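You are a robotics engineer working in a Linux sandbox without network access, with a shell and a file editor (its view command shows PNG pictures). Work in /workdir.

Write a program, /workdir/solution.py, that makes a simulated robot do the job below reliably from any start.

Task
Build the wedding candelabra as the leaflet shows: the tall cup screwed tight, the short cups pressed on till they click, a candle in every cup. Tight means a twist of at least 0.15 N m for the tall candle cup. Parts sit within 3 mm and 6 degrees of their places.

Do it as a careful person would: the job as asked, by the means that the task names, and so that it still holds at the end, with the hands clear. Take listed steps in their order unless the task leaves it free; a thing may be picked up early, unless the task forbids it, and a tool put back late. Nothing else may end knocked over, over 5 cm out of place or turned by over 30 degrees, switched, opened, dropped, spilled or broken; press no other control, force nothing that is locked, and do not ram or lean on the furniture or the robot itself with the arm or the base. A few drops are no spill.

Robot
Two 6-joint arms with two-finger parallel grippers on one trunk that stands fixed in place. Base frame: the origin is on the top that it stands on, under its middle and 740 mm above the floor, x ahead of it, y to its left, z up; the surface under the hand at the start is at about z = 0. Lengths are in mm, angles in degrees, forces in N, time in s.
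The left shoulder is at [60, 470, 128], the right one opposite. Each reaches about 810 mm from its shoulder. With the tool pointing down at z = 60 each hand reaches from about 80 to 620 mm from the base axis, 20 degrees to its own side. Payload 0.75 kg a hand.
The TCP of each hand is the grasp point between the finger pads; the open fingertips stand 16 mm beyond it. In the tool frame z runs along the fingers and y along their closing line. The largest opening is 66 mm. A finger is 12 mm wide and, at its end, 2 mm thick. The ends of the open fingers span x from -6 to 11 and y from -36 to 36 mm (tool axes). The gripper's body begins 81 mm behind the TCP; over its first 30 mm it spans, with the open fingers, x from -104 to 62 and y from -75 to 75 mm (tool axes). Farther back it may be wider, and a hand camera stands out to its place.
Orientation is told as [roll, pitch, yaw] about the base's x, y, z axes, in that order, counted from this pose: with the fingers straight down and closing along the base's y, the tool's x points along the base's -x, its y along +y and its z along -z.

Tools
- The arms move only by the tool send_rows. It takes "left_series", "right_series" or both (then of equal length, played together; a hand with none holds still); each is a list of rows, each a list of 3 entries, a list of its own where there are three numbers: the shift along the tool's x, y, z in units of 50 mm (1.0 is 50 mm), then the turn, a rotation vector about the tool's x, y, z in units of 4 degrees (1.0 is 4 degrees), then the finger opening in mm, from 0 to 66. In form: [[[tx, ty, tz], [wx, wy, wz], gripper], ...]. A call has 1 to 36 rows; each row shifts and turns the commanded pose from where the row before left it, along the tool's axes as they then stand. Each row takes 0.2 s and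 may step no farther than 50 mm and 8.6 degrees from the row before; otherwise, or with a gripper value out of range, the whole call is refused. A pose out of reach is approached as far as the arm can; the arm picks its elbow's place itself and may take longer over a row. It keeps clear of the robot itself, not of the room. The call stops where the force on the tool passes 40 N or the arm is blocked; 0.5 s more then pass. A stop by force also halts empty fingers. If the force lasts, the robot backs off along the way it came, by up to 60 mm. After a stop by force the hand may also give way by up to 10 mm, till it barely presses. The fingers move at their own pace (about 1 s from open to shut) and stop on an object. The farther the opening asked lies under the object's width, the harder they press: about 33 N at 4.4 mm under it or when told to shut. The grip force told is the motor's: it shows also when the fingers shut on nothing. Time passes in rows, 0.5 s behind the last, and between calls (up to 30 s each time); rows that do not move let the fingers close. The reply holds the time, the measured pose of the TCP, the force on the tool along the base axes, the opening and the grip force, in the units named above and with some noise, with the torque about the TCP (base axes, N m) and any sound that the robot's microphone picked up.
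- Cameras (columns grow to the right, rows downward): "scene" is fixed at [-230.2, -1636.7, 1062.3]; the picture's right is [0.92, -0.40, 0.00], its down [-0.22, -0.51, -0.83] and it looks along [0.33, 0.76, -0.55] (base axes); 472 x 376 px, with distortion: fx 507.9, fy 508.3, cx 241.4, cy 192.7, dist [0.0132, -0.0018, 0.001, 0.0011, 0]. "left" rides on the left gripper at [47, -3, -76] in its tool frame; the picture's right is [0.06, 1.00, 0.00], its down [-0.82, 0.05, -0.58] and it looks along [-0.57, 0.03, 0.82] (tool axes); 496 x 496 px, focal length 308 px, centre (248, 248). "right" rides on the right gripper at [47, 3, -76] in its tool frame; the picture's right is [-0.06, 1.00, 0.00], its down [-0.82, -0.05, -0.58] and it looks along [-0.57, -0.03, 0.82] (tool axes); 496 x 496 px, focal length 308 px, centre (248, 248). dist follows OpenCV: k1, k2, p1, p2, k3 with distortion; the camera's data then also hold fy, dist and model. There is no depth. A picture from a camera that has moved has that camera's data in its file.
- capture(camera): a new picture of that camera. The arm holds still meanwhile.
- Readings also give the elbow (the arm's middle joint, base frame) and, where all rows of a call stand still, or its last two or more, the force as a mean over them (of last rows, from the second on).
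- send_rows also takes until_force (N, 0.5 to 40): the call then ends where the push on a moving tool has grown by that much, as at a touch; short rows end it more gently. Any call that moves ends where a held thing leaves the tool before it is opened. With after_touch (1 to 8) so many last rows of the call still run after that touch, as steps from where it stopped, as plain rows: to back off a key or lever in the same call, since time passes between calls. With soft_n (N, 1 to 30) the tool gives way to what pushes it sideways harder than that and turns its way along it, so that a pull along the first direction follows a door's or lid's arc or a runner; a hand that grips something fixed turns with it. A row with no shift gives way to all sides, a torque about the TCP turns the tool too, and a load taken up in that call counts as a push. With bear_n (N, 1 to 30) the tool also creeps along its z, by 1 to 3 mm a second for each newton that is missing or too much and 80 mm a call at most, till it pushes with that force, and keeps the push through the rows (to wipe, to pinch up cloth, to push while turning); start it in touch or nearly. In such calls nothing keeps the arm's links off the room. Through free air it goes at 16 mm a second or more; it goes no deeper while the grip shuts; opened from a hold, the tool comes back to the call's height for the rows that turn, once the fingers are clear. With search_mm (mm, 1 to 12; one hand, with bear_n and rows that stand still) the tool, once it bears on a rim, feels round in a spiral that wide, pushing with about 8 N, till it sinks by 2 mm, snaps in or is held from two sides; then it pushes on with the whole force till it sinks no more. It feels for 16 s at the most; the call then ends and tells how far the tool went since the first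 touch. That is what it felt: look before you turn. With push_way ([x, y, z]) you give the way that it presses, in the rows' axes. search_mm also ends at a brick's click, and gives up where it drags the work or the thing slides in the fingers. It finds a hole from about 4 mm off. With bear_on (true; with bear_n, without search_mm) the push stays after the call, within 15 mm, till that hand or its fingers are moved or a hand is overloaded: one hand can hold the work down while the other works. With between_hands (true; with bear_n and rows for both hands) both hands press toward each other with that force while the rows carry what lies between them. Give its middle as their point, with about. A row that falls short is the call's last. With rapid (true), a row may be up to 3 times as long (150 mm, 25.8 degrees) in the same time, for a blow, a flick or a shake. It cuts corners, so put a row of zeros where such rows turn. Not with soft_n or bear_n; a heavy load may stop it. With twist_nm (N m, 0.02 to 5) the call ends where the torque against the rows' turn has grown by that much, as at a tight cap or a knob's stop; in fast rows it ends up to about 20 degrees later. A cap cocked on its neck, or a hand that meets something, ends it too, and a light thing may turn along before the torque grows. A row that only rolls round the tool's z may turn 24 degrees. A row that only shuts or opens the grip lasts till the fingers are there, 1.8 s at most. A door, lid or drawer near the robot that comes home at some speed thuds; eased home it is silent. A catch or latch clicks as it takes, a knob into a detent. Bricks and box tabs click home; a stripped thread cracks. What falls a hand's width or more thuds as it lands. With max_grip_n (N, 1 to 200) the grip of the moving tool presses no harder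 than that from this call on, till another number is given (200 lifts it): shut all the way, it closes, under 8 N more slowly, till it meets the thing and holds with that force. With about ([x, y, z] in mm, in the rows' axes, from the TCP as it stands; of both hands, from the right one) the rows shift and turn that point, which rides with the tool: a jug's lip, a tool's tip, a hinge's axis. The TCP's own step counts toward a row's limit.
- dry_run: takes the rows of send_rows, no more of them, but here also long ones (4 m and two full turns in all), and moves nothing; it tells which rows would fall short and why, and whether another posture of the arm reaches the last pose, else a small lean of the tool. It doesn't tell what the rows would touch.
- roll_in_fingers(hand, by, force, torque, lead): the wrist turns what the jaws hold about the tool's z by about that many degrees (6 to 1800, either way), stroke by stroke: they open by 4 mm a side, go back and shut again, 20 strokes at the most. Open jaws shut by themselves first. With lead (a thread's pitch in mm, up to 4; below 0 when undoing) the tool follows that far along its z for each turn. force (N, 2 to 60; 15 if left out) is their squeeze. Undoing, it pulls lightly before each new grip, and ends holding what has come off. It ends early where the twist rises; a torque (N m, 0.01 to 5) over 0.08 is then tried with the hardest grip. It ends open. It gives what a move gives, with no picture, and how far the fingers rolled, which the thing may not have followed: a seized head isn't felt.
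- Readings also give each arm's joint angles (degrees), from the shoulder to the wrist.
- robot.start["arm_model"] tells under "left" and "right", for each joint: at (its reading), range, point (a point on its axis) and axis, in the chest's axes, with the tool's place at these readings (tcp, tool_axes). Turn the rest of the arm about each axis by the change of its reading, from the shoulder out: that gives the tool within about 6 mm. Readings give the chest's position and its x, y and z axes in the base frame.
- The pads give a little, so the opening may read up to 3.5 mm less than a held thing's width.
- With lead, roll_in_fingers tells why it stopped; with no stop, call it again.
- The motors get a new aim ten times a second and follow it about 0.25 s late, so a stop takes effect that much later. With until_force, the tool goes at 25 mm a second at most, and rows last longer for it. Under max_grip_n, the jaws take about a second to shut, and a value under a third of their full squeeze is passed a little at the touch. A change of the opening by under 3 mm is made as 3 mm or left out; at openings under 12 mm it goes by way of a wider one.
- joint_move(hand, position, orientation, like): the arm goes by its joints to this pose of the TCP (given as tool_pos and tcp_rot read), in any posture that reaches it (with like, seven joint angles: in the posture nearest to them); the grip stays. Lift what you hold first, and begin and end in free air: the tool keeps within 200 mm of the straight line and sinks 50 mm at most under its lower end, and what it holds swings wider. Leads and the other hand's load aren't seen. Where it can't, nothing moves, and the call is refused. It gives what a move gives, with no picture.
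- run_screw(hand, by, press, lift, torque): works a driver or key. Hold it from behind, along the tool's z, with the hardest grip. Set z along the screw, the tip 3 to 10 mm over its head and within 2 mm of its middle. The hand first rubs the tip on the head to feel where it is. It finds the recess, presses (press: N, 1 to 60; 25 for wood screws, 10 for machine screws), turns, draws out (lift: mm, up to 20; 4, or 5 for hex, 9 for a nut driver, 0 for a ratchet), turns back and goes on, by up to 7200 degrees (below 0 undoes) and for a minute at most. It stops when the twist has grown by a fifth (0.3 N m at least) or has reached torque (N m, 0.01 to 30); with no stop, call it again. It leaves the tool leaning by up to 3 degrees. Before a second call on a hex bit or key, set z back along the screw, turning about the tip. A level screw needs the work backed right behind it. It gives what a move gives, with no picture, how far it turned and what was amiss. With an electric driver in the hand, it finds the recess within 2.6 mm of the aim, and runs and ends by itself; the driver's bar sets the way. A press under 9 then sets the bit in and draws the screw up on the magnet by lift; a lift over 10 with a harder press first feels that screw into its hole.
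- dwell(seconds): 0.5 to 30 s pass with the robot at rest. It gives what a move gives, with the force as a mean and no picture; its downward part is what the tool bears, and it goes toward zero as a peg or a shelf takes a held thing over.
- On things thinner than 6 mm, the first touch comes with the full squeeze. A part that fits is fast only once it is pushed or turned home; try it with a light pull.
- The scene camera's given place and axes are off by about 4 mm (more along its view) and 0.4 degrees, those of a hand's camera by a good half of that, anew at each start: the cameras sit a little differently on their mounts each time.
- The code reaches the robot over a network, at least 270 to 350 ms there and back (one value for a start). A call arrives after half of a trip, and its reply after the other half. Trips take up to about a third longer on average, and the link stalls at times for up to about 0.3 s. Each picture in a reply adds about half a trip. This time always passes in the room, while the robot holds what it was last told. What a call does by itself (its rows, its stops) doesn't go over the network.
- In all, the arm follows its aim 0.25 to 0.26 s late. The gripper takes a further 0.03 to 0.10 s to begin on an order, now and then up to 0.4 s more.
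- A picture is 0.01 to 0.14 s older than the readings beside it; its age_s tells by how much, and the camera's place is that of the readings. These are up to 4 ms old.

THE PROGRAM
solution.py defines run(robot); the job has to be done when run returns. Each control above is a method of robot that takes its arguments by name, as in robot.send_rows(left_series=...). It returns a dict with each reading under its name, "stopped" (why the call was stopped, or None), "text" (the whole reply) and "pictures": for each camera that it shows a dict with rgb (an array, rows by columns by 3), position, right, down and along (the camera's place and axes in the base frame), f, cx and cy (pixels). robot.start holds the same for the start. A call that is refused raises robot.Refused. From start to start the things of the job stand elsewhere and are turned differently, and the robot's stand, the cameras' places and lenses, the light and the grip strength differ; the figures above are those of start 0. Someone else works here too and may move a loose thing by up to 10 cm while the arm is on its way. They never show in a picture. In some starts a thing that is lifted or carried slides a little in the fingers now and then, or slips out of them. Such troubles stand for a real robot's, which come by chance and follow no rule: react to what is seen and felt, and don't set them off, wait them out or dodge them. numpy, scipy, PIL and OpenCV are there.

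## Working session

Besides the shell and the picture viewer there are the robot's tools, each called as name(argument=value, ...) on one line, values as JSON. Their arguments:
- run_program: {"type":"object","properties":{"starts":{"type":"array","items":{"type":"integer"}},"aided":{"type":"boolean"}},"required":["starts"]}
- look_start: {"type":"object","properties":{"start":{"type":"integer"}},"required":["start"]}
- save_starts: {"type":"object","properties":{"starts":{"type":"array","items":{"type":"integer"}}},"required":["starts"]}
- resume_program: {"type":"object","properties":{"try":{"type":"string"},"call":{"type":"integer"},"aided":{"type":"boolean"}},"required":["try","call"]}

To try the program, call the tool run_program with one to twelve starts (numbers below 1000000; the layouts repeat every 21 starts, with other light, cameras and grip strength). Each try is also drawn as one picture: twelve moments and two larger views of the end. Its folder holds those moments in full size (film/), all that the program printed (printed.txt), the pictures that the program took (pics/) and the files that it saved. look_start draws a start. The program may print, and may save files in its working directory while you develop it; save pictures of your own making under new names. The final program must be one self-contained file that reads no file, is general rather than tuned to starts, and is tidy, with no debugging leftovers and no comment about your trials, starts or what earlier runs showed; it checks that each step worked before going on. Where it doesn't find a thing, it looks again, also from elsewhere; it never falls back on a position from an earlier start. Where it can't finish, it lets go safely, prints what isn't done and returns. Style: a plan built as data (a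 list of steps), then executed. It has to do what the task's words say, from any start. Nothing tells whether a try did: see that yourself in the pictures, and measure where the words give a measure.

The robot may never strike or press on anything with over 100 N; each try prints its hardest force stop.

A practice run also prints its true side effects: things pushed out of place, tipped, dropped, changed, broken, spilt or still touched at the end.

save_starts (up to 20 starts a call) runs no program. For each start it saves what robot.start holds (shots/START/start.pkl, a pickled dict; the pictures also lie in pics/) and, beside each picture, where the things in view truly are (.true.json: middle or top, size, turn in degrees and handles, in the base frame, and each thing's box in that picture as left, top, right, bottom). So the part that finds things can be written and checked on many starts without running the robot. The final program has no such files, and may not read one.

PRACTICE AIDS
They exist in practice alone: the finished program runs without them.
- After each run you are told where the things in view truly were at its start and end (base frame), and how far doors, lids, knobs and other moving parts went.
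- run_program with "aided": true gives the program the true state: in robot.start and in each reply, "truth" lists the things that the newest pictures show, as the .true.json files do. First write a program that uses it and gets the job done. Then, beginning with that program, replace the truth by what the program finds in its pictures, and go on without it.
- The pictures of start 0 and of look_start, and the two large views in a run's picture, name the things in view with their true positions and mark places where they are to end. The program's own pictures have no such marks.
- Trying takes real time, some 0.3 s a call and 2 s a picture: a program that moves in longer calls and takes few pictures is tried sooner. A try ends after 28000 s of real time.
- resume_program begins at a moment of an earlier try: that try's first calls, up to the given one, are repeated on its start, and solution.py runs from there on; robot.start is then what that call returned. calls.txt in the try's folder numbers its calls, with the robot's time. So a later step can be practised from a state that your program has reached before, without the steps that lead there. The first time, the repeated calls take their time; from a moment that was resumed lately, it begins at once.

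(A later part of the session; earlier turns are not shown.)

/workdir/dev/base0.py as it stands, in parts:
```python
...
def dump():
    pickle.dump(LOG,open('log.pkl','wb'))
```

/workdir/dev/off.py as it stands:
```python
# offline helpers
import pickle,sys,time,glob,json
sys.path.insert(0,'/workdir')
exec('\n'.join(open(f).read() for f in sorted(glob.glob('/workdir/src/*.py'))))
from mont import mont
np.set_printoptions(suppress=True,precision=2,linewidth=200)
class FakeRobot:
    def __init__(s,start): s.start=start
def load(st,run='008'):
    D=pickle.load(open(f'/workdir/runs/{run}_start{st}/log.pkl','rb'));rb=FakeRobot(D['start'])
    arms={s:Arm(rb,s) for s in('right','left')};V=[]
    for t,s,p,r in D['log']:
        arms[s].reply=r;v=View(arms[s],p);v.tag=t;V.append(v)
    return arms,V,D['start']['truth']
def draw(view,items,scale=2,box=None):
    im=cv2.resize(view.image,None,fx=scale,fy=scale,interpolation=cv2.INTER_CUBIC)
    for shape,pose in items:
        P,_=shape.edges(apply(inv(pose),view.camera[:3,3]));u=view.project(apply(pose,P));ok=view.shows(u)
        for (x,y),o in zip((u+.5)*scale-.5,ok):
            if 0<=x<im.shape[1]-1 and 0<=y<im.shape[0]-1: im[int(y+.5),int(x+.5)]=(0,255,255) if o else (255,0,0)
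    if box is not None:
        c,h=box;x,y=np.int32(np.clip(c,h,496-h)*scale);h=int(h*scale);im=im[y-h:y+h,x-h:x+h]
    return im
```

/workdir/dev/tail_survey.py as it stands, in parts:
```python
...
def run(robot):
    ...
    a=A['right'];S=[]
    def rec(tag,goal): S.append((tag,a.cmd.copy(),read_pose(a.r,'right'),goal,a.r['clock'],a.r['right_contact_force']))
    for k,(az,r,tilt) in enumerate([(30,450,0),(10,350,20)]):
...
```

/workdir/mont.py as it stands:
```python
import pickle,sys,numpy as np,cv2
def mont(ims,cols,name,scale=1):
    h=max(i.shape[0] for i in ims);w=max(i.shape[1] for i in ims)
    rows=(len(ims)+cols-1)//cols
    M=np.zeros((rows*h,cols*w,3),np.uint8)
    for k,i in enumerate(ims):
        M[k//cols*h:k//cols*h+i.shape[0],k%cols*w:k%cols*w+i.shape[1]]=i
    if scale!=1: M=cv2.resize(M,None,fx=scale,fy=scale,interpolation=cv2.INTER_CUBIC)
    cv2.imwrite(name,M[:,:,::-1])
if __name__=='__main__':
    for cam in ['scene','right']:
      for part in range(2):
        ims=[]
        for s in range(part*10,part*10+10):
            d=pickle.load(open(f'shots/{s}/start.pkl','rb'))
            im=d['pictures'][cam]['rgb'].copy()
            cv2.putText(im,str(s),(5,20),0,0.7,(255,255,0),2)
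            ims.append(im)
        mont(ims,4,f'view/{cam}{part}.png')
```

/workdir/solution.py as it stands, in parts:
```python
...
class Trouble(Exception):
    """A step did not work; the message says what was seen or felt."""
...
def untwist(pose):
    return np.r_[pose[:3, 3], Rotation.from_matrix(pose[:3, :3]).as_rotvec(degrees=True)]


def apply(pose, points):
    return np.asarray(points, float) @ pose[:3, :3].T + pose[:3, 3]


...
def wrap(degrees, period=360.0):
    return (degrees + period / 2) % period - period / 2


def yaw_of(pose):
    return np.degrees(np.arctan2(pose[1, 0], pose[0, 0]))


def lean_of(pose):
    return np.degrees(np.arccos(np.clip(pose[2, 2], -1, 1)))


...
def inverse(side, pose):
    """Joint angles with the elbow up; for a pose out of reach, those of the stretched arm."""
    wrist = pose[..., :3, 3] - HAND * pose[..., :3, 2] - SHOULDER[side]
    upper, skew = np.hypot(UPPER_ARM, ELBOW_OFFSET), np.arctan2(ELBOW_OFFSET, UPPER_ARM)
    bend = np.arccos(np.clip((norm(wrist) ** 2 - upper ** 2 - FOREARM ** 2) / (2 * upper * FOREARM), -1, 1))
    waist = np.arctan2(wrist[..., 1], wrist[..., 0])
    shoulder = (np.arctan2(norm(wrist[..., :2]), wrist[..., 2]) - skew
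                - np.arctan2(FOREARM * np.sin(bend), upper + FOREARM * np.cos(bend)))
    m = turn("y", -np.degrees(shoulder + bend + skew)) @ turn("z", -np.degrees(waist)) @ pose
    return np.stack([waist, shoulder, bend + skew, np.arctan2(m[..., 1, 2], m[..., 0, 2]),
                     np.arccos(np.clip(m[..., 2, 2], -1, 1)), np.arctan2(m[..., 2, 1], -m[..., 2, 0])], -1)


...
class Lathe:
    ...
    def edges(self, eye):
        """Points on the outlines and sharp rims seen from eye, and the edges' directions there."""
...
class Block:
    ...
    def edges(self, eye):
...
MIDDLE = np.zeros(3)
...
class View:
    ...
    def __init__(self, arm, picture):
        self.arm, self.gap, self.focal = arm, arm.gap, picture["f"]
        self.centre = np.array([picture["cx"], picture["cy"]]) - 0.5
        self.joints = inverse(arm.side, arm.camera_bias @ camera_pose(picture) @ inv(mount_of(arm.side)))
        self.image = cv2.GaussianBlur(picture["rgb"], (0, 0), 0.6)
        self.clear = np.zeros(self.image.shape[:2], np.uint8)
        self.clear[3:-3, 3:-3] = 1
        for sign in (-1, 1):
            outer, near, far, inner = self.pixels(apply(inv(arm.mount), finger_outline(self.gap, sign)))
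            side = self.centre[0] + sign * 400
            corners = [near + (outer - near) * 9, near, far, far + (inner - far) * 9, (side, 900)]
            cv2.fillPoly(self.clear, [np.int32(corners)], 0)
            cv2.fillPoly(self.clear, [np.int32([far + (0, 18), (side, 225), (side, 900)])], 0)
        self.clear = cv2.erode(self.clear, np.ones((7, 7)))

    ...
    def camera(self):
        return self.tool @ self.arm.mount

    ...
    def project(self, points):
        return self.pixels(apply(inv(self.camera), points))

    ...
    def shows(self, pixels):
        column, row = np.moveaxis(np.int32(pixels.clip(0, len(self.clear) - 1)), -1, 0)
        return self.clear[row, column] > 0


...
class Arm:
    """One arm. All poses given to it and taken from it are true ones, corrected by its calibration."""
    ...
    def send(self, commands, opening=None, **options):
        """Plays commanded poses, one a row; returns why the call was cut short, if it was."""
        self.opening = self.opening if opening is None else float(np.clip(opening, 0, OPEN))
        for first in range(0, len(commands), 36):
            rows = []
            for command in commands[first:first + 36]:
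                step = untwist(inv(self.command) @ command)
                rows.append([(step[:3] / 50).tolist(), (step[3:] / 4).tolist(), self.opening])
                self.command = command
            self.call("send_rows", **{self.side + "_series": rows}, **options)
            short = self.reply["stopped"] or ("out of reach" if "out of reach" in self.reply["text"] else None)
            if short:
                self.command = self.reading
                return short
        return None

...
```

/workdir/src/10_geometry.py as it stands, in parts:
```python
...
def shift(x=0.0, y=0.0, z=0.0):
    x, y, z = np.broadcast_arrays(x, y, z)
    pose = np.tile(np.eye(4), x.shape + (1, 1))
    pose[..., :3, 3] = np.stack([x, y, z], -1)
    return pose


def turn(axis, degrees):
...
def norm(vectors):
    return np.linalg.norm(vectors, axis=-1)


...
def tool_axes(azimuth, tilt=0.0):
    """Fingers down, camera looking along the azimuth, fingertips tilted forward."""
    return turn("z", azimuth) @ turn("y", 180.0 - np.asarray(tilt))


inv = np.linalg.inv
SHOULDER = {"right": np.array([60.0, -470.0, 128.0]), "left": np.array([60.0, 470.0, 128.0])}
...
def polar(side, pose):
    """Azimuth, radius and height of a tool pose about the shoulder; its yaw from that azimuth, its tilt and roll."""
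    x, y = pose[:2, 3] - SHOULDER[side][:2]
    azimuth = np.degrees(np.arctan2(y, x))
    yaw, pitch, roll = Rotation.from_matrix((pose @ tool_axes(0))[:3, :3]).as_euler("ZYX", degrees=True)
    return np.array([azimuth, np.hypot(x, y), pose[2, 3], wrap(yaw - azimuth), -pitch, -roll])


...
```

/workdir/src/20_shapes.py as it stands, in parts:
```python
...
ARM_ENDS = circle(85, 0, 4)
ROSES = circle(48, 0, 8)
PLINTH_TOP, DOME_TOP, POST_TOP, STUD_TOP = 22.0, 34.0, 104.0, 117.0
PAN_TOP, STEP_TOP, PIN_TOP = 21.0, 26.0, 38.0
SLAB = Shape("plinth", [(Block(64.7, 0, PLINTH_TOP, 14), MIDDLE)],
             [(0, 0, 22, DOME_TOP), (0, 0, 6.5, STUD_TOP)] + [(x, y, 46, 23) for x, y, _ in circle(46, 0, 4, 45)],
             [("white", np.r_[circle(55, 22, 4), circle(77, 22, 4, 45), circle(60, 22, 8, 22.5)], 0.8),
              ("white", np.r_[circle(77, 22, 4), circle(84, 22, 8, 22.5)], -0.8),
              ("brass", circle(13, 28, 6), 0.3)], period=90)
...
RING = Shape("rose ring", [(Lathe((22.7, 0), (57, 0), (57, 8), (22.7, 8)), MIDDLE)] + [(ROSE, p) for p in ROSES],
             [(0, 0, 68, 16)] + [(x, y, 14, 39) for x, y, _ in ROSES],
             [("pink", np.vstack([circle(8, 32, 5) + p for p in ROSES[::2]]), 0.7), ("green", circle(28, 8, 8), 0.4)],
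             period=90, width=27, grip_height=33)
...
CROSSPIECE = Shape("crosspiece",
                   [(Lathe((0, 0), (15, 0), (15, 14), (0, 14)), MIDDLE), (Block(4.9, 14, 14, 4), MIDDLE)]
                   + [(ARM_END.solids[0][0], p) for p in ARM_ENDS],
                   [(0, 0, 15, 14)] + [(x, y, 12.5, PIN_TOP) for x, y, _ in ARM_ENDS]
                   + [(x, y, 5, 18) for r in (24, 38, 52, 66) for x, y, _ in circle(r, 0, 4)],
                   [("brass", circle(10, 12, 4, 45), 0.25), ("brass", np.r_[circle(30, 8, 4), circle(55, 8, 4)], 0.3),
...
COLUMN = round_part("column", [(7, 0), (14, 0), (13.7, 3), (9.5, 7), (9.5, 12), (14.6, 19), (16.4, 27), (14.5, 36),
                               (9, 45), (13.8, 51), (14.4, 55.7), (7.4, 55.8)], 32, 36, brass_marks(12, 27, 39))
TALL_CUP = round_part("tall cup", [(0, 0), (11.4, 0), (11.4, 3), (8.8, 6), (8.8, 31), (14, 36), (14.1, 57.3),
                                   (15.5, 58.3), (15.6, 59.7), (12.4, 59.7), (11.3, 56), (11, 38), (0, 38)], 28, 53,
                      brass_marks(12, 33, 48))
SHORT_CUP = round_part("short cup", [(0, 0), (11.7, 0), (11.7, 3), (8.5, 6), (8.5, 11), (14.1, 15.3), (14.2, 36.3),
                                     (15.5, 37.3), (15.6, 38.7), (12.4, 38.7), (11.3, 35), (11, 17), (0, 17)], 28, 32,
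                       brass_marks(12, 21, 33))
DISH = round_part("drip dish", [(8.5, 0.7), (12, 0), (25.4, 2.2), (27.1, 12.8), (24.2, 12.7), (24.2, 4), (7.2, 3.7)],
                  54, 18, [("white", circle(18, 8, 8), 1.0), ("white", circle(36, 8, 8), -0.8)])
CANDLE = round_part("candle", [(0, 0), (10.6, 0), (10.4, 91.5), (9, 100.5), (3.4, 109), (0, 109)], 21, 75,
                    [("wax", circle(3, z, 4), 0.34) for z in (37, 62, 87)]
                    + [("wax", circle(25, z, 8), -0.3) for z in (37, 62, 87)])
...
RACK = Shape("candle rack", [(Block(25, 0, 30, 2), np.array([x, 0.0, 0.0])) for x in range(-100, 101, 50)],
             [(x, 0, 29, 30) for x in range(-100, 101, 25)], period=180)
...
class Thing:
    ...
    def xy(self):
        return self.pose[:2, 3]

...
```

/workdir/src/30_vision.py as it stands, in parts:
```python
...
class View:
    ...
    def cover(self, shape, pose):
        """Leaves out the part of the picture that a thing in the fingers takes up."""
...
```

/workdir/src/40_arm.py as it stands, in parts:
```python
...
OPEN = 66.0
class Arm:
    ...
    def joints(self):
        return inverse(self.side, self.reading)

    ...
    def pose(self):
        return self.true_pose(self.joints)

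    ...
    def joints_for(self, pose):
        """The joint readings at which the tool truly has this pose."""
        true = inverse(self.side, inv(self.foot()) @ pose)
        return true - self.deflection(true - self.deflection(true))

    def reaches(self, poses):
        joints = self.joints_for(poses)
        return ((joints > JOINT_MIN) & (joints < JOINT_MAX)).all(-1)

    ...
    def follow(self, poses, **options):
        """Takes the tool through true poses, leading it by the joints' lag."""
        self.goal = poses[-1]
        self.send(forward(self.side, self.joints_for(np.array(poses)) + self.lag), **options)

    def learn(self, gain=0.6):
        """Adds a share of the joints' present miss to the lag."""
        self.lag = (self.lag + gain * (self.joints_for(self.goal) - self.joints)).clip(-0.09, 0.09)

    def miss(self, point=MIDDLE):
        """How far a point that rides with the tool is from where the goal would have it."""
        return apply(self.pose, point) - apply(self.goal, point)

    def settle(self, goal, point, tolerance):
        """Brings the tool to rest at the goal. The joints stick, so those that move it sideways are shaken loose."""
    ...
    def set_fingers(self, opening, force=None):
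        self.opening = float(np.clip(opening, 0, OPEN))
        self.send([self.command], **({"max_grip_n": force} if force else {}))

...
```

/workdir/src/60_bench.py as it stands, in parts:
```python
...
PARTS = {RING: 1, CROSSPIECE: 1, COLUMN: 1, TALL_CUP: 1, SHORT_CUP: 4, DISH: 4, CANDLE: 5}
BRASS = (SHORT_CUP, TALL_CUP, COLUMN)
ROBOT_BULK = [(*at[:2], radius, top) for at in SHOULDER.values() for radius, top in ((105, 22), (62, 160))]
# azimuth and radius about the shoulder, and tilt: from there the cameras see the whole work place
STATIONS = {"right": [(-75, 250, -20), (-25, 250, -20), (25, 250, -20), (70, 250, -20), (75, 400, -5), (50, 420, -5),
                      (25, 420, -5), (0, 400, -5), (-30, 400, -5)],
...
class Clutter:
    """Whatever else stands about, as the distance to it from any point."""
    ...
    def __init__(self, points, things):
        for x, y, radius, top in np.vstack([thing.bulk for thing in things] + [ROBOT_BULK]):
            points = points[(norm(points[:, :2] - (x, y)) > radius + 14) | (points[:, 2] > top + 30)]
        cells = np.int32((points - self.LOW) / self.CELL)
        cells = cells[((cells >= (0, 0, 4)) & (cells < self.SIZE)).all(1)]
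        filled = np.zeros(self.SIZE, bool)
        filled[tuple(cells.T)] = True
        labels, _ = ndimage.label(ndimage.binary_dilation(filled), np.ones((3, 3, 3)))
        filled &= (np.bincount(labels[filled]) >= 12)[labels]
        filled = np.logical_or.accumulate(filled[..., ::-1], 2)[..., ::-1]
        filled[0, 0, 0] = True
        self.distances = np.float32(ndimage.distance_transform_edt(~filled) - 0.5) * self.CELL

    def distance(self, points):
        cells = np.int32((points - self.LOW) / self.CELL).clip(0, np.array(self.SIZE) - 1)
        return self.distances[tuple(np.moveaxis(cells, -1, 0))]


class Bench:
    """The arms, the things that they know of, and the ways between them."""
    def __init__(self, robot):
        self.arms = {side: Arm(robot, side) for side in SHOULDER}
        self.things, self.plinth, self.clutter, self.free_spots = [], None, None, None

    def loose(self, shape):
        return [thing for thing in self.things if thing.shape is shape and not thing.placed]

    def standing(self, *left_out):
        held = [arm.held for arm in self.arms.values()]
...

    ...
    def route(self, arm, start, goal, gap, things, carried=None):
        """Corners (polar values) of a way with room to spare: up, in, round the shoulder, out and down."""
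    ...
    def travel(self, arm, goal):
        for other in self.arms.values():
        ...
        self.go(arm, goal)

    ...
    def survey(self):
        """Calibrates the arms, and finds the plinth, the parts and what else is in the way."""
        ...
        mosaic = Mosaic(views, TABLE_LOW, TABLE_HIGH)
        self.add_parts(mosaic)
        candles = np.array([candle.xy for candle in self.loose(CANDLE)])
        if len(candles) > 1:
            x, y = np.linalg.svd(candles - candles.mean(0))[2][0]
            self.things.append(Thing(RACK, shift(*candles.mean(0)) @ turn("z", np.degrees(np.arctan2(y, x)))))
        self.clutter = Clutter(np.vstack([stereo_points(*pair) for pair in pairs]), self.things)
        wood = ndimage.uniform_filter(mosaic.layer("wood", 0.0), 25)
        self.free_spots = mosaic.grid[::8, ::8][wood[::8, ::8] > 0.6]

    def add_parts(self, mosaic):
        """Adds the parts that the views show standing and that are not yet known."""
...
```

View /workdir/view/a.png

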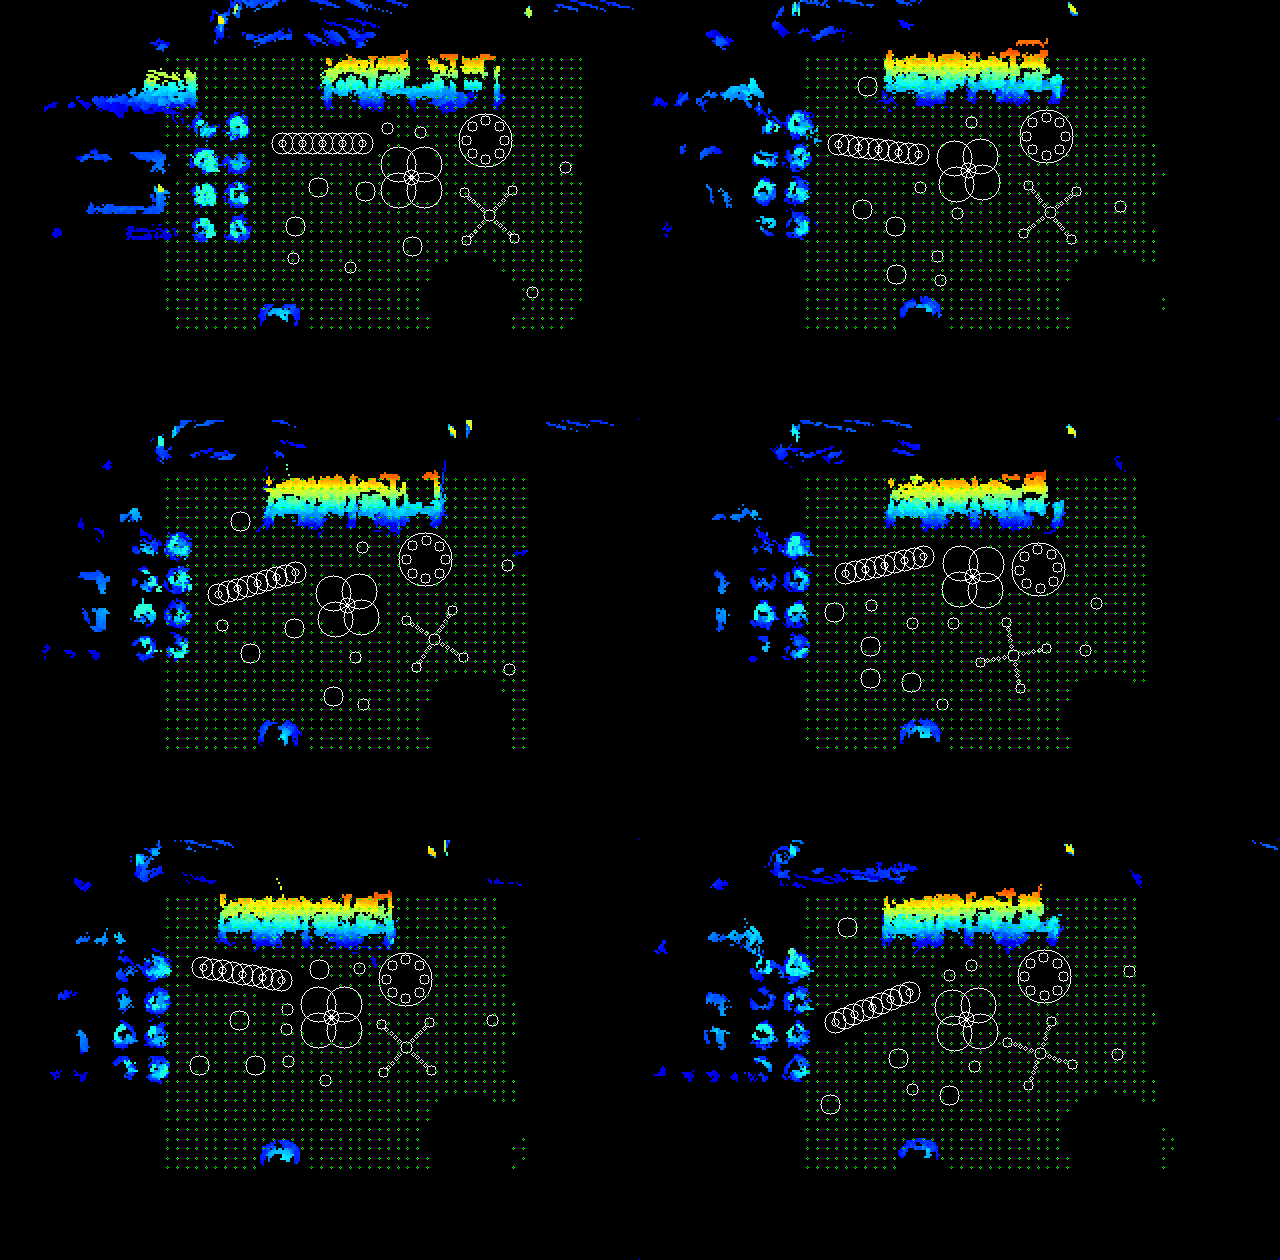

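```bash
cd /workdir && python3 - <<'E'
s=open('src/60_bench.py').read()
s=s.replace('''((105, 22), (62, 160))]
''','''((105, 22), (62, 160))]
ROBOT_BULK.append((0, 0, 48, 600))
''')
s=s.replace('''        filled = np.logical_or.accumulate(filled[..., ::-1], 2)[..., ::-1]
        filled[0, 0, 0] = True
''','''        levels = np.arange(self.SIZE[2])
        filled = levels < ndimage.grey_closing((filled * (levels + 1)).max(2), 7)[..., None]
        filled[0, 0, 0] = True
''')
s=s.replace('''        self.free_spots = mosaic.grid[::8, ::8][wood[::8, ::8] > 0.6]
''','''        spots = mosaic.grid[::8, ::8][wood[::8, ::8] > 0.6]
        self.spots = spots[(abs(spots - (300, plinth.xy[1] / 2 - 100)) < (190, 330)).all(1)]
''')
s=s.replace("self.free_spots = [], None","self.spots = [], None")
open('src/60_bench.py','w').write(s)
s=open('src/40_arm.py').read()
s=s.replace('''        self.lag = (self.lag + gain * (self.joints_for(self.goal) - self.joints)).clip(-0.09, 0.09)
''','''        miss = self.joints_for(self.goal) - self.joints
        self.lag = (self.lag + gain * (miss - miss.clip(-0.001, 0.001))).clip(-0.09, 0.09)
''')
open('src/40_arm.py','w').write(s)
E
cat > src/70_grips.py <<'E'
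# ---------------------------------------------------------------- choosing grips

PAD = 3.5       # the middle of the finger pads lies this far along the tool's x
SQUEEZE = {RING: 25, COLUMN: 40, CROSSPIECE: 40, TALL_CUP: 40, DISH: 20, SHORT_CUP: 40, CANDLE: 20}
# the tilts at which a part can be held, the best one first
TILTS = {RING: (15, 0, 30), COLUMN: (15, 0, 30, 45), CROSSPIECE: (10, 0, 20), TALL_CUP: (0, 15, 30, 45),
         DISH: (15, 0, 30, 42), SHORT_CUP: (10, 0, 20, 30, 45), CANDLE: (35, 15, 25, 45, 52, 60)}


@dataclass
class Move:
    """How one arm takes a thing and sets it down."""
    thing: Thing
    arm: Arm
    grip: np.ndarray        # the tool's pose in the thing's frame
    spin: np.ndarray        # the turn about its own axis after which the grip applies to it as it lies
    place: np.ndarray
    cost: float


def opening_for(shape):
    return min(shape.width + 15, OPEN)


def grips_on(shape, tilts):
    """Tool poses in the part's frame, each with a cost."""
    if shape is RING:
        holds = [turn("z", rose) @ shift(ROSES[0, 0]) @ turn("z", yaw) for rose in (0, 45) for yaw in RING_YAWS]
    else:
        holds = [turn("z", 45 * (shape is CROSSPIECE))]
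    return [(hold @ shift(z=shape.grip_height) @ tool_axes(0, tilt) @ shift(-PAD), ((tilt - tilts[0]) / 22) ** 2)
            for hold in holds for tilt in tilts]


RING_YAWS = (90, 270)


def spins_of(shape):
    return turn("z", np.arange(0, 360, shape.period or 10.0))


def hardship(bench, arm, poses, lift, gap, things, bulk=()):
    """What it costs to work in each of these tool poses and to rise from it; endless where that can't be done."""
    costs = np.full(len(poses), np.inf)
    possible = arm.reaches(poses) & arm.reaches(shift(z=lift) @ poses)
    if possible.any():
        poses = poses[possible]
        room = bench.room(arm, poses, gap, things, bulk=bulk)
        _, _, elbow, roll, wrist, spin = np.degrees(arm.joints_for(shift(z=lift) @ poses)).T
        strain = ((roll / 50) ** 2 + (spin / 70) ** 2 + (np.maximum(52 - elbow, 0) / 10) ** 2
                  + (np.maximum(28 - wrist, 0) / 10) ** 2)
        costs[possible] = np.where((room > 2.5) & (abs(spin) < 115), strain + (np.maximum(15 - room, 0) / 5) ** 2, np.inf)
    return costs


def lift_for(shape):
    return 50 if shape is CANDLE else 40


def plan_move(bench, thing, place, entry, sides, tilts=None, bulk=()):
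    """The best way for one arm to bring the thing to a place, into which it sinks by entry; None if there is none.

    The thing must also be free to be taken from among the further bulk given.
    """
    shape, others, spins, moves = thing.shape, bench.standing(thing), spins_of(thing.shape), []
    for side, (grip, cost) in product(sides, grips_on(shape, tilts or TILTS[shape])):
        arm = bench.arms[side]
        taking = hardship(bench, arm, thing.pose @ spins @ grip, lift_for(shape), opening_for(shape), others, bulk)
        if taking.min() < np.inf:
            setting = hardship(bench, arm, place @ spins @ grip, entry + 25, opening_for(shape), others, bulk)
            moves += [Move(thing, arm, grip, spins[i], place @ spins[j], cost + taking[i] + setting[j] + (side == "left"))
                      for i in np.argsort(taking)[:2] for j in np.argsort(setting)[:2]]
    for move in sorted(moves, key=lambda move: move.cost)[:8]:
        start = shift(z=lift_for(shape)) @ thing.pose @ move.spin @ move.grip
        goal = shift(z=entry + 20) @ move.place @ move.grip
        if move.cost < np.inf and bench.route(move.arm, start, goal, shape.width, others, Thing(shape, inv(move.grip))):
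            return move
    return None


def plan_relay(bench, thing, place, entry, tilts=None, bulk=()):
    """The best way to bring the thing to a free spot, from which the right arm can take it on to its place."""
    taken = np.vstack([other.bulk for other in bench.standing()] + [ROBOT_BULK] + list(bulk))
    room = np.minimum((norm(bench.spots[:, None] - taken[:, :2]) - taken[:, 2]).min(1),
                      bench.clutter.distance(np.c_[bench.spots, np.full(len(bench.spots), 10.0)]))
    far_left = thing.xy[1] > bench.plinth.xy[1] + 90
    wanted = (210, -30) if far_left else (270, bench.plinth.xy[1] - 200)
    merit = np.minimum(room - thing.shape.width / 2, 60) - 0.15 * norm(bench.spots - wanted)
    source, best = thing.pose, None
    for _ in range(10):
        spot = bench.spots[merit.argmax()]
        merit[norm(bench.spots - spot) < 30] = -np.inf
        first = plan_move(bench, thing, shift(*spot), 0, SHOULDER)
        if first:
            thing.pose = shift(*spot)
            second = plan_move(bench, thing, place, entry, ["right"], tilts, bulk)
            thing.pose = source
            if second and (best is None or first.cost + second.cost < best.cost):
                best = first
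                best.cost += second.cost
    return best
E
cat > src/90_plan.py <<'E'
# ---------------------------------------------------------------- the plan

@dataclass
class Step:
    shape: Shape
    seat: np.ndarray        # where the part belongs, in the plinth's frame
    entry: float            # how far above its seat it first meets what it goes onto or into
    tilts: tuple = None


HUB = POST_TOP - 14
CUP_SEATS = [end + (0, 0, HUB + STEP_TOP) for end in ARM_ENDS[[0, 1, 3, 2]]]
CANDLE_SEATS = [seat + (0, 0, 17) for seat in CUP_SEATS]
CANDLE_SEATS.insert(2, np.array([0, 0, POST_TOP + 38]))
PLAN = ([Step(RING, shift(z=PLINTH_TOP), STUD_TOP - PLINTH_TOP),
         Step(COLUMN, shift(z=DOME_TOP), STUD_TOP - DOME_TOP),
         Step(CROSSPIECE, shift(z=HUB), STUD_TOP - HUB),
         Step(TALL_CUP, shift(z=POST_TOP), STUD_TOP - POST_TOP, tilts=(0,))]
        + [Step(DISH, shift(*seat) @ shift(z=PAN_TOP - STEP_TOP), PIN_TOP - PAN_TOP) for seat in CUP_SEATS]
        + [Step(SHORT_CUP, shift(*seat), PIN_TOP - STEP_TOP, tilts=(10, 0, 20, 30)) for seat in CUP_SEATS]
        + [Step(CANDLE, shift(*seat), 22) for seat in CANDLE_SEATS])
E
cat > dev/plan0.py <<'E'
# offline: play the whole plan on the layouts' true positions, with the clutter of a similar start
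exec(open('/workdir/dev/off.py').read())
NAMES={s.name:s for s in(SLAB,RACK,*PARTS)}
def bench_of(st):
    d=pickle.load(open(f'/workdir/dev/bench{st}.pkl','rb'));b=Bench(FakeRobot(d['start']))
    for k,a in b.arms.items(): a.errors=d['errors'][k]
    b.things=[Thing(NAMES[n],p) for n,p in d['things']];b.plinth=b.things[0];b.plinth.placed=True
    c=b.clutter=Clutter.__new__(Clutter);f=np.arange(80)*5<ndimage.grey_closing(d['H'],7)[...,None];c.distances=np.float32(ndimage.distance_transform_edt(~f)-.5)*5
    s=d['spots'];b.spots=s[(abs(s - (300, b.plinth.xy[1] / 2 - 100)) < (190, 330)).all(1)]
    return b
def say(m):
    a=polar(m.arm.side,m.thing.pose@m.spin@m.grip);c=polar(m.arm.side,m.place@m.grip)
    return '%s t%.0f y%.0f>%.0f c%.1f'%(m.arm.side[0],a[4],a[3],c[3],m.cost)
if __name__=='__main__':
  for st in map(int,sys.argv[1:]):
    b=bench_of(st);o=[];t0=time.time()
    for i,step in enumerate(PLAN):
        if step.shape is CROSSPIECE:
            for t in [t for t in b.things if t.shape in(TALL_CUP,DISH,SHORT_CUP,CANDLE)]:
                last=max(k for k,s in enumerate(PLAN) if s.shape is (t.shape if t.shape is not CANDLE else SHORT_CUP));s=[s for s in PLAN if s.shape is t.shape][0]
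                bulk=[Thing(s.shape,b.plinth.pose@s.seat).bulk for s in PLAN[i:last+1]]
                c=min(hardship(b,a,t.pose@spins_of(t.shape)@g,lift_for(t.shape),opening_for(t.shape),b.standing(t),bulk).min()+k for a in b.arms.values() for g,k in grips_on(t.shape,s.tilts or TILTS[t.shape]))
                if c>3:
                    m=plan_relay(b,t,b.plinth.pose@s.seat,s.entry,s.tilts,bulk[:1]);o.append('[clear %s %.1f (%d,%d) %s]'%(t.shape.name,c,*t.xy,m and say(m)+'(%d,%d)'%tuple(m.place[:2,3])))
                    if m: t.pose=m.place
        place=b.plinth.pose@step.seat
        M=[m for t in b.loose(step.shape) for m in [plan_move(b,t,place,step.entry,SHOULDER,step.tilts)] if m]
        m=min(M,key=lambda m:m.cost,default=None)
        if m is None or m.cost>8:
            R=[r for t in b.loose(step.shape)[:2] for r in [plan_relay(b,t,place,step.entry,step.tilts)] if r]
            r=min(R,key=lambda m:m.cost,default=None)
            if r and(m is None or r.cost+3<m.cost):
                o.append('[relay %s (%d,%d) %s]'%(say(r),*r.place[:2,3],m and round(m.cost,1)));r.thing.pose=r.place;m=plan_move(b,r.thing,place,step.entry,SHOULDER,step.tilts)
        if m is None: o.append(step.shape.name+' FAIL');t=b.loose(step.shape)[0]
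        else: o.append(step.shape.name[:4]+' '+say(m));t=m.thing
        t.pose=place;t.placed=True
    print(st,'%.0fs'%(time.time()-t0),' | '.join(o))
E
(OMP_NUM_THREADS=1 timeout 550 python3 dev/plan0.py 0 1 3 > /tmp/a.txt 2>&1 & OMP_NUM_THREADS=1 timeout 550 python3 dev/plan0.py 11 13 16 18 > /tmp/b.txt 2>&1; wait); cat /tmp/a.txt /tmp/b.txt
```

```text
0 11s rose ring FAIL | colu r t15 y-3>14 c4.5 | [clear short cup inf (477,-268) r t10 y44>1 c1.6(388,-536)] | [clear short cup inf (469,-352) r t10 y4>3 c1.0(220,-224)] | [clear drip dish inf (321,-214) r t0 y16>-0 c0.6(124,-104)] | cros r t10 y18>19 c3.3 | tall r t-0 y-3>4 c0.0 | drip r t15 y-0>10 c0.0 | drip r t15 y1>3 c0.0 | drip r t15 y-4>39 c0.5 | drip r t15 y-18>-4 c0.2 | shor r t0 y2>-0 c2.2 | shor r t0 y1>3 c2.2 | shor r t0 y3>-1 c2.2 | shor r t-0 y4>-4 c2.2 | cand r t15 y32>-0 c1.2 | cand r t35 y-1>3 c0.0 | cand r t15 y36>4 c1.3 | cand r t15 y40>-1 c1.4 | cand r t25 y85>6 c2.5
1 27s rose ring FAIL | colu r t15 y-2>-4 c4.4 | [clear tall cup 5.9 (492,-128) r t0 y12>0 c0.4(124,-296)] | [clear short cup inf (331,0) r t10 y0>1 c1.0(124,-128)] | [clear short cup inf (265,-94) r t10 y-41>-1 c1.6(388,-344)] | [clear drip dish 6.0 (584,131) l t30 y-37>-2 c7.5(196,-176)] | [clear candle 4.5 (413,4) r t35 y-3>0 c0.0(172,136)] | cros r t-0 y-41>1 c3.7 | tall r t0 y0>-4 c0.0 | drip r t15 y-2>2 c0.0 | drip r t15 y-5>-1 c0.0 | drip r t30 y9>14 c0.8 | drip r t15 y56>-12 c1.1 | shor r t10 y1>2 c2.3 | shor r t10 y-1>-1 c2.3 | shor r t0 y-17>4 c2.3 | shor r t30 y5>-2 c3.3 | cand r t35 y0>2 c0.0 | cand l t35 y5>3 c2.4 | [relay l t35 y0>-0 c1.2 (148,-8) 8.1] | cand r t35 y1>-4 c0.0 | [relay l t35 y-5>-0 c1.1 (148,-8) None] | cand r t35 y1>-6 c0.0 | cand l t45 y9>3 c1.7
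3 7s rose ring FAIL | colu r t15 y5>-3 c4.5 | [clear short cup inf (205,-189) r t10 y-2>1 c1.0(364,-368)] | cros r t10 y-11>2 c3.2 | tall r t-0 y2>-3 c0.0 | drip r t15 y-2>4 c0.0 | drip r t15 y6>-1 c0.0 | drip r t30 y-73>17 c4.7 | drip l t42 y-42>18 c7.3 | shor r t0 y6>4 c2.2 | shor r t0 y-8>-1 c2.2 | shor r t30 y0>-3 c3.0 | shor r t20 y58>-3 c4.2 | cand r t15 y49>4 c1.7 | cand r t15 y16>-1 c1.3 | cand r t25 y-8>-3 c1.1 | cand r t35 y-1>-3 c0.1 | cand r t45 y-4>-3 c0.4
11 22s rose ring FAIL | colu r t15 y1>4 c4.4 | [clear short cup inf (290,-83) r t10 y-9>-0 c1.3(316,-320)] | [clear candle inf (458,-9) r t35 y1>-3 c0.0(220,40)] | cros r t10 y-1>-1 c3.1 | tall r t-0 y4>4 c0.0 | drip r t15 y-21>0 c0.3 | drip r t15 y-30>-2 c0.7 | [relay l t15 y3>4 c1.0 (220,-80) None] | drip r t15 y2>12 c0.0 | [relay l t0 y-5>5 c2.4 (196,-56) 8.9] | drip r t15 y-2>-14 c0.1 | shor r t10 y-0>0 c2.5 | shor r t20 y25>-2 c2.8 | shor r t30 y5>2 c2.9 | shor r t30 y-6>6 c3.4 | cand r t35 y-3>0 c0.0 | cand l t45 y19>4 c3.0 | [relay l t35 y2>2 c1.0 (220,-32) 8.3] | cand r t35 y0>4 c0.0 | [relay l t35 y5>2 c1.0 (220,-32) 9.0] | cand r t35 y0>2 c0.0 | cand l t45 y8>4 c2.2
13 20s rose ring FAIL | colu r t15 y3>1 c4.4 | [clear short cup 4.2 (479,-197) r t10 y-63>2 c2.9(460,-416)] | [clear short cup inf (376,-19) l t20 y17>2 c3.5(220,-32)] | [clear short cup inf (327,-16) r t10 y0>2 c1.0(124,-176)] | [clear drip dish inf (476,-97) r t-0 y108>3 c4.1(292,-440)] | [clear candle 4.3 (447,-4) r t35 y-0>-1 c0.0(148,112)] | cros r t10 y-32>-4 c3.5 | tall r t-0 y2>1 c0.0 | drip r t15 y3>-2 c0.0 | drip r t15 y-2>5 c0.0 | drip r t30 y-3>9 c0.5 | drip r t42 y25>-8 c3.6 | shor r t10 y2>-2 c2.3 | shor r t10 y2>5 c2.3 | shor r t0 y0>-1 c2.2 | shor r t20 y-28>2 c3.7 | cand r t35 y-1>-2 c0.0 | cand r t35 y18>5 c0.9 | cand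 r t52 y-24>1 c2.4 | [relay l t35 y-7>0 c1.4 (148,-56) None] | cand r t35 y2>-1 c0.0 | cand l t45 y18>1 c2.4
16 17s rose ring FAIL | colu r t15 y-3>4 c4.5 | [clear short cup inf (461,-73) r t10 y5>-0 c1.9(364,-416)] | [clear short cup inf (485,-129) r t10 y1>2 c1.0(172,-344)] | [clear short cup inf (234,-135) r t10 y-12>2 c1.1(172,-200)] | cros r t10 y-13>-1 c3.2 | tall r t0 y-3>4 c0.0 | drip r t15 y0>1 c0.0 | drip r t15 y4>-3 c0.0 | [relay l t15 y-1>3 c1.1 (172,112) None] | drip r t15 y1>12 c0.0 | drip r t42 y-4>-5 c2.0 | shor r t10 y2>1 c2.3 | shor r t10 y-0>-3 c2.3 | shor r t0 y3>2 c2.2 | shor r t0 y12>5 c2.2 | cand r t45 y66>1 c7.3 | cand l t35 y12>5 c1.3 | cand l t45 y25>18 c6.6 | cand r t52 y-41>2 c7.3 | cand l t45 y19>5 c2.4
18 7s rose ring FAIL | colu r t15 y3>-8 c4.5 | [clear tall cup inf (436,-122) r t0 y-3>-1 c0.0(268,-392)] | cros r t-0 y-44>-13 c3.7 | tall r t0 y-1>2 c0.0 | drip r t15 y-4>0 c0.0 | drip l t30 y-16>4 c2.5 | drip r t30 y2>-1 c1.6 | drip l t30 y-53>15 c4.0 | shor r t0 y3>0 c2.2 | shor r t10 y7>-4 c2.3 | shor r t30 y-66>-1 c5.1 | shor l t30 y-5>-5 c4.4 | cand r t15 y-9>0 c6.7 | cand r t35 y-11>-4 c0.3 | cand r t45 y-2>2 c0.5 | cand r t60 y-4>9 c3.1 | cand l t45 y-13>-5 c2.9
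```

```bash
cd /workdir && cat > src/80_skills.py <<'E'
# ---------------------------------------------------------------- handling

IN_HAND = (3, 0.6, 3, 0.8, 4, 0.8)      # how a part may shift and turn in the fingers, in the tool's axes


def lower(arm, goal, point, stride=5.0):
    """Brings the tool straight down through free air, in steps that correct its drift."""
    height = arm.goal[2, 3] - goal[2, 3]
    while height > 0:
        height = max(height - (stride if height > 10 else 3), 0)
        arm.learn()
        arm.follow([shift(z=height) @ goal])
        if arm.miss(point)[2] > 10:
            raise Trouble("the hand meets something on its way down")


def rise(arm, height, stride=8.0):
    start = arm.goal
    heights = np.linspace(0, height, int(height / stride) + 2)[1:]
    arm.follow([pose for pose in shift(z=heights) @ start if arm.reaches(pose)] or [start])


def sight_loose(bench, thing, view):
    shape = thing.shape
    pose, quality = fit(shape, thing.pose, [view], (4, 4, 0, 0, 0, 3 * bool(shape.period)), bench.standing(thing))
    if quality < 0.45:
        raise Trouble(f"the {shape.name} is not where it was")
    thing.pose = pose


def take(bench, move):
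    arm, thing, shape = move.arm, move.thing, move.thing.shape
    above = shift(z=shape.height - shape.grip_height + 32)
    bench.travel(arm, above @ thing.pose @ move.spin @ move.grip)
    arm.set_fingers(opening_for(shape))
    sight_loose(bench, thing, arm.look())
    grasp = thing.pose @ move.spin @ move.grip
    arm.settle(above @ grasp, MIDDLE, 1.2)
    lower(arm, grasp, MIDDLE, stride=7)
    for _ in range(4):
        if abs(arm.miss()[2]) > 1.5:
            arm.learn()
            arm.follow([grasp])
    arm.set_fingers(0, SQUEEZE[shape])
    if abs(arm.gap - shape.width) > 5:
        raise Trouble(f"the fingers shut to {arm.gap:.0f} mm on the {shape.name}")
    pose = inv(arm.pose) @ thing.pose @ move.spin
    thing.pose = shift(y=-apply(pose, move.grip[:3, 3])[1]) @ pose
    arm.held = thing
    rise(arm, lift_for(shape), stride=4)


def sight_held(bench, arm):
    """Looks how the part lies in the fingers; returns the view, without the part."""
    view, thing = arm.look(), arm.held
    pose, quality = fit(thing.shape, view.tool @ thing.pose, [view], IN_HAND, pivot=inv(thing.pose))
    if quality < 0.35:
        raise Trouble(f"the {thing.shape.name} is not seen in the fingers")
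    thing.pose = inv(view.tool) @ pose
    view.cover(thing.shape, pose)
    return view


def height_over(arm, place):
    return (arm.pose @ arm.held.pose)[2, 3] - place[2, 3]


def sink(arm, place, lead=7.0):
    """Lowers the part till it is at its place or stops; returns how far above the place it is."""
    goal = place @ inv(arm.held.pose)
    aim = arm.goal[2, 3] - goal[2, 3]
    while True:
        height = height_over(arm, place)
        if height < 1.0 or height - aim > lead:
            return height
        aim -= 3.0
        arm.follow([shift(z=aim) @ goal])


def let_go(arm, place):
    thing = arm.held
    arm.follow([shift(z=max(arm.miss()[2] - 3, 0)) @ arm.goal])
    arm.set_fingers(opening_for(thing.shape))
    thing.pose, arm.held = place, None
    arm.goal = shift(z=arm.miss()[2]) @ arm.goal
    rise(arm, thing.shape.height - thing.shape.grip_height + 32, stride=5)


def set_down(bench, move):
    arm = move.arm
    bench.travel(arm, shift(z=30) @ move.place @ inv(arm.held.pose))
    sight_held(bench, arm)
    goal = move.place @ inv(arm.held.pose)
    arm.follow([shift(z=22) @ goal])
    lower(arm, shift(z=4) @ goal, arm.held.pose[:3, 3])
    if sink(arm, move.place) > 3:
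        raise Trouble(f"the {move.thing.shape.name} does not come down on the table")
    let_go(arm, move.place)
E
cat > dev/tail_dev.py <<'E'
# ---- development harness
import pickle,time,os,traceback,base64,zlib
np.set_printoptions(suppress=True,precision=1,linewidth=220,floatmode='fixed')
class DEV: calls=0;raw=[];log=None;n=0;truth=None;quiet=True;views=[]
def say(*a):
    if DEV.log is None: DEV.log=open('log.txt','w')
    print(*a,file=DEV.log,flush=True)
class Spy:
    def __init__(s,robot): s._r=robot;s.start=robot.start;s.Refused=robot.Refused;DEV.truth=robot.start.get('truth')
    def __getattr__(s,name):
        def f(**k):
            r=getattr(s._r,name)(**k);DEV.calls+=1
            if r.get('truth'): DEV.truth=r['truth']
            return r
        return f
_call=Arm.call
def call(self,control,**k):
    t=_call(self,control,**k);r=self.reply;s=self.side
    DEV.raw.append((DEV.calls,s,control,self.command.copy(),self.goal.copy(),{a[len(s)+1:]:b for a,b in r.items() if a.startswith(s)},r['clock'],self.held and self.held.shape.name))
    extra={a:b for a,b in k.items() if 'series' not in a};n=len(k.get(s+'_series',[]))
    odd=control!='send_rows' or r['stopped'] or any(w in t for w in('click','thud','crack','sound','out of reach','slip','slid')) or set(extra)-{'max_grip_n'}
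    if not DEV.quiet or odd:
        pt=self.held.pose[:3,3] if self.held else MIDDLE;az=turn('z',-np.degrees(self.joints[0]))
        say(f'#{DEV.calls} {s[0]} n{n} at',apply(self.pose,pt),'miss',apply(az,self.miss(pt)),'F',apply(az,r[s+'_contact_force']),'gap',self.gap,extra or '',('\n     '+' '.join(l for l in t.split('\n') if not l.startswith(('left_','right_','chest','clock')))[:420]) if odd else '')
    return t
Arm.call=call
_fit=fit
def fit(shape,pose,views,spread,others=(),pivot=np.eye(4)):
    p,q=_fit(shape,pose,views,spread,others,pivot)
    if not DEV.quiet and views:
        DEV.n+=1;say(f'   fit{DEV.n} {shape.name} q{q:.2f} d',untwist(inv(pose@pivot)@p@pivot),'at',p[:3,3],f'lean {lean_of(p):.1f} yaw {yaw_of(p):.1f}')
        ims=[]
        for v in views[:3]:
            im=cv2.resize(v.image,None,fx=2,fy=2,interpolation=cv2.INTER_CUBIC)
            P,_=shape.edges(apply(inv(p),v.camera[:3,3]));u=v.project(apply(p,P))
            if not len(u): continue
            for (x,y),o in zip((u+.5)*2-.5,v.shows(u)):
                if 0<=x<990 and 0<=y<990: im[int(y+.5),int(x+.5)]=(0,255,255) if o else (255,0,0)
            u=u.clip(0,495);h=int(np.clip(np.ptp(u,axis=0).max()*.6+15,50,248));x,y=np.int32(np.clip((u.min(0)+u.max(0))/2,h,496-h))*2
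            ims.append(cv2.resize(im[y-2*h:y+2*h,x-2*h:x+2*h],(400,400),interpolation=cv2.INTER_AREA))
        if ims: cv2.imwrite(f'fit{DEV.n:03d}.jpg',np.hstack(ims)[...,::-1],[1,92])
        DEV.views.append((DEV.n,shape.name,pose,p,q,[(v.arm.side,v.joints,v.gap,getattr(v,'number',None)) for v in views],spread,pivot))
    return p,q
_look=Arm.look
def look(self):
    v=_look(self);v.number=DEV.calls
    if not DEV.quiet and DEV.truth:
        p=self.pose[:2,3];T=sorted(DEV.truth,key=lambda t:norm(np.array(t['centre'][:2])-p))[:3]
        say(f'#{DEV.calls} look',*[(t['name'][-10:],t['centre'],t['yaw'],t['tilt']) for t in T])
    return v
Arm.look=look
NAMES={s.name:s for s in(SLAB,RACK,*PARTS)}
def state_of(b,**more):
    return dict(calls=DEV.calls,arms={k:dict({n:getattr(a,n) for n in('errors','command','goal','lag','opening','camera_bias')},held=a.held and b.things.index(a.held)) for k,a in b.arms.items()},
        things=[(t.shape.name,t.pose,t.placed) for t in b.things],H=np.uint8((b.clutter.distances<0).sum(2)),spots=b.spots,**more)
def save(b,name,**more):
    pickle.dump(state_of(b,**more),open(f'state_{name}.pkl','wb'));say(f'== state {name} at call {DEV.calls}')
def restore(robot,d):
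    b=Bench.__new__(Bench);b.things=[Thing(NAMES[n],p,f) for n,p,f in d['things']];b.plinth=b.things[0];b.spots=d['spots'];b.arms={}
    for k,v in d['arms'].items():
        a=b.arms[k]=Arm.__new__(Arm);a.__dict__.update(v,robot=robot,side=k,reply=robot.start);a.held=v['held'] and b.things[v['held']]
    c=b.clutter=Clutter.__new__(Clutter);c.distances=np.float32(ndimage.distance_transform_edt(~(np.arange(80)<d['H'][...,None]))-.5)*5
    DEV.calls=d['calls'];return b
def begin(robot):
    robot=Spy(robot)
    if 'STATE' in globals(): b=restore(robot,pickle.loads(zlib.decompress(base64.b64decode(STATE))))
    else:
        b=Bench(robot);t=time.process_time();b.survey();say('survey',[sum(t.shape is s for t in b.things) for s in PARTS],'cpu %.0f'%(time.process_time()-t),'clock',b.arms['left'].reply['clock']);save(b,'survey')
    DEV.quiet=False;return b
def finish(): pickle.dump((DEV.raw,DEV.views),open('raw.pkl','wb'))
E
cat > build.py <<'E'
import glob,sys,base64,zlib
s='\n\n'.join(open(f).read().rstrip()+'\n' for f in sorted(glob.glob('/workdir/src/*.py')))
for t in sys.argv[1:]:
    if t.endswith('.pkl'): s+='\nSTATE=%r\n'%base64.b64encode(zlib.compress(open(t,'rb').read())).decode()
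    else: s+='\n\n'+open(f'/workdir/dev/{t}.py').read()
open('/workdir/solution.py','w').write(s);compile(s,'solution.py','exec');print(s.count('\n'),'lines')
E
cat > dev/tail_ring.py <<'E'
def run(robot):
    try:
        b=begin(robot);a=b.arms['right'];ring=b.loose(RING)[0]
        az=polar('right',ring.pose)[0]
        b.travel(a,shift(*ring.xy,130)@tool_axes(az,0));sight_loose(b,ring,a.look());a.set_fingers(0,20)
        base=shift(*ring.xy)@turn('z',az-wrap(az-yaw_of(ring.pose),90))
        for name,ang,r in(('rose',0,48),('gap',22.5,46),('inner',0,27),('outer',22.5,60),('white',45,48)):
            P=base@turn('z',ang)@shift(r);g=lambda z:P@shift(z=z+16)@tool_axes(0,0)@shift(-PAD)
            a.follow([shift(z=10)@a.goal,g(62)]);a.settle(g(58),MIDDLE,1.0);say('probe',name)
            DEV.quiet=True;lower(a,g(46),MIDDLE);z=46
            while z>-8 and a.miss()[2]<8: z-=3;a.follow([g(z)])
            say('   stopped with the tips at',apply(inv(P)@a.pose,(PAD,0,16)),a.reply['right_contact_force'])
            a.follow([g(h) for h in np.linspace(z,62,8)]);DEV.quiet=False
        a.set_fingers(66);save(b,'probed')
        # re-basing by joint_move
        r=a.reading;T=shift(z=40)@a.command;e=Rotation.from_matrix((T@tool_axes(0))[:3,:3]).as_euler('xyz',degrees=True)
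        a.follow([shift(z=40)@a.goal]);a.call('joint_move',hand='right',position=T[:3,3].tolist(),orientation=e.tolist());a.follow([a.goal])
        rows=[[[0,0,1],[0,0,0],66]]*8;say(a.robot.dry_run(right_series=rows)['text'][:600])
    except Exception: say(traceback.format_exc())
    finish()
E
python3 build.py tail_dev tail_ring
```

```text
1329 lines
```

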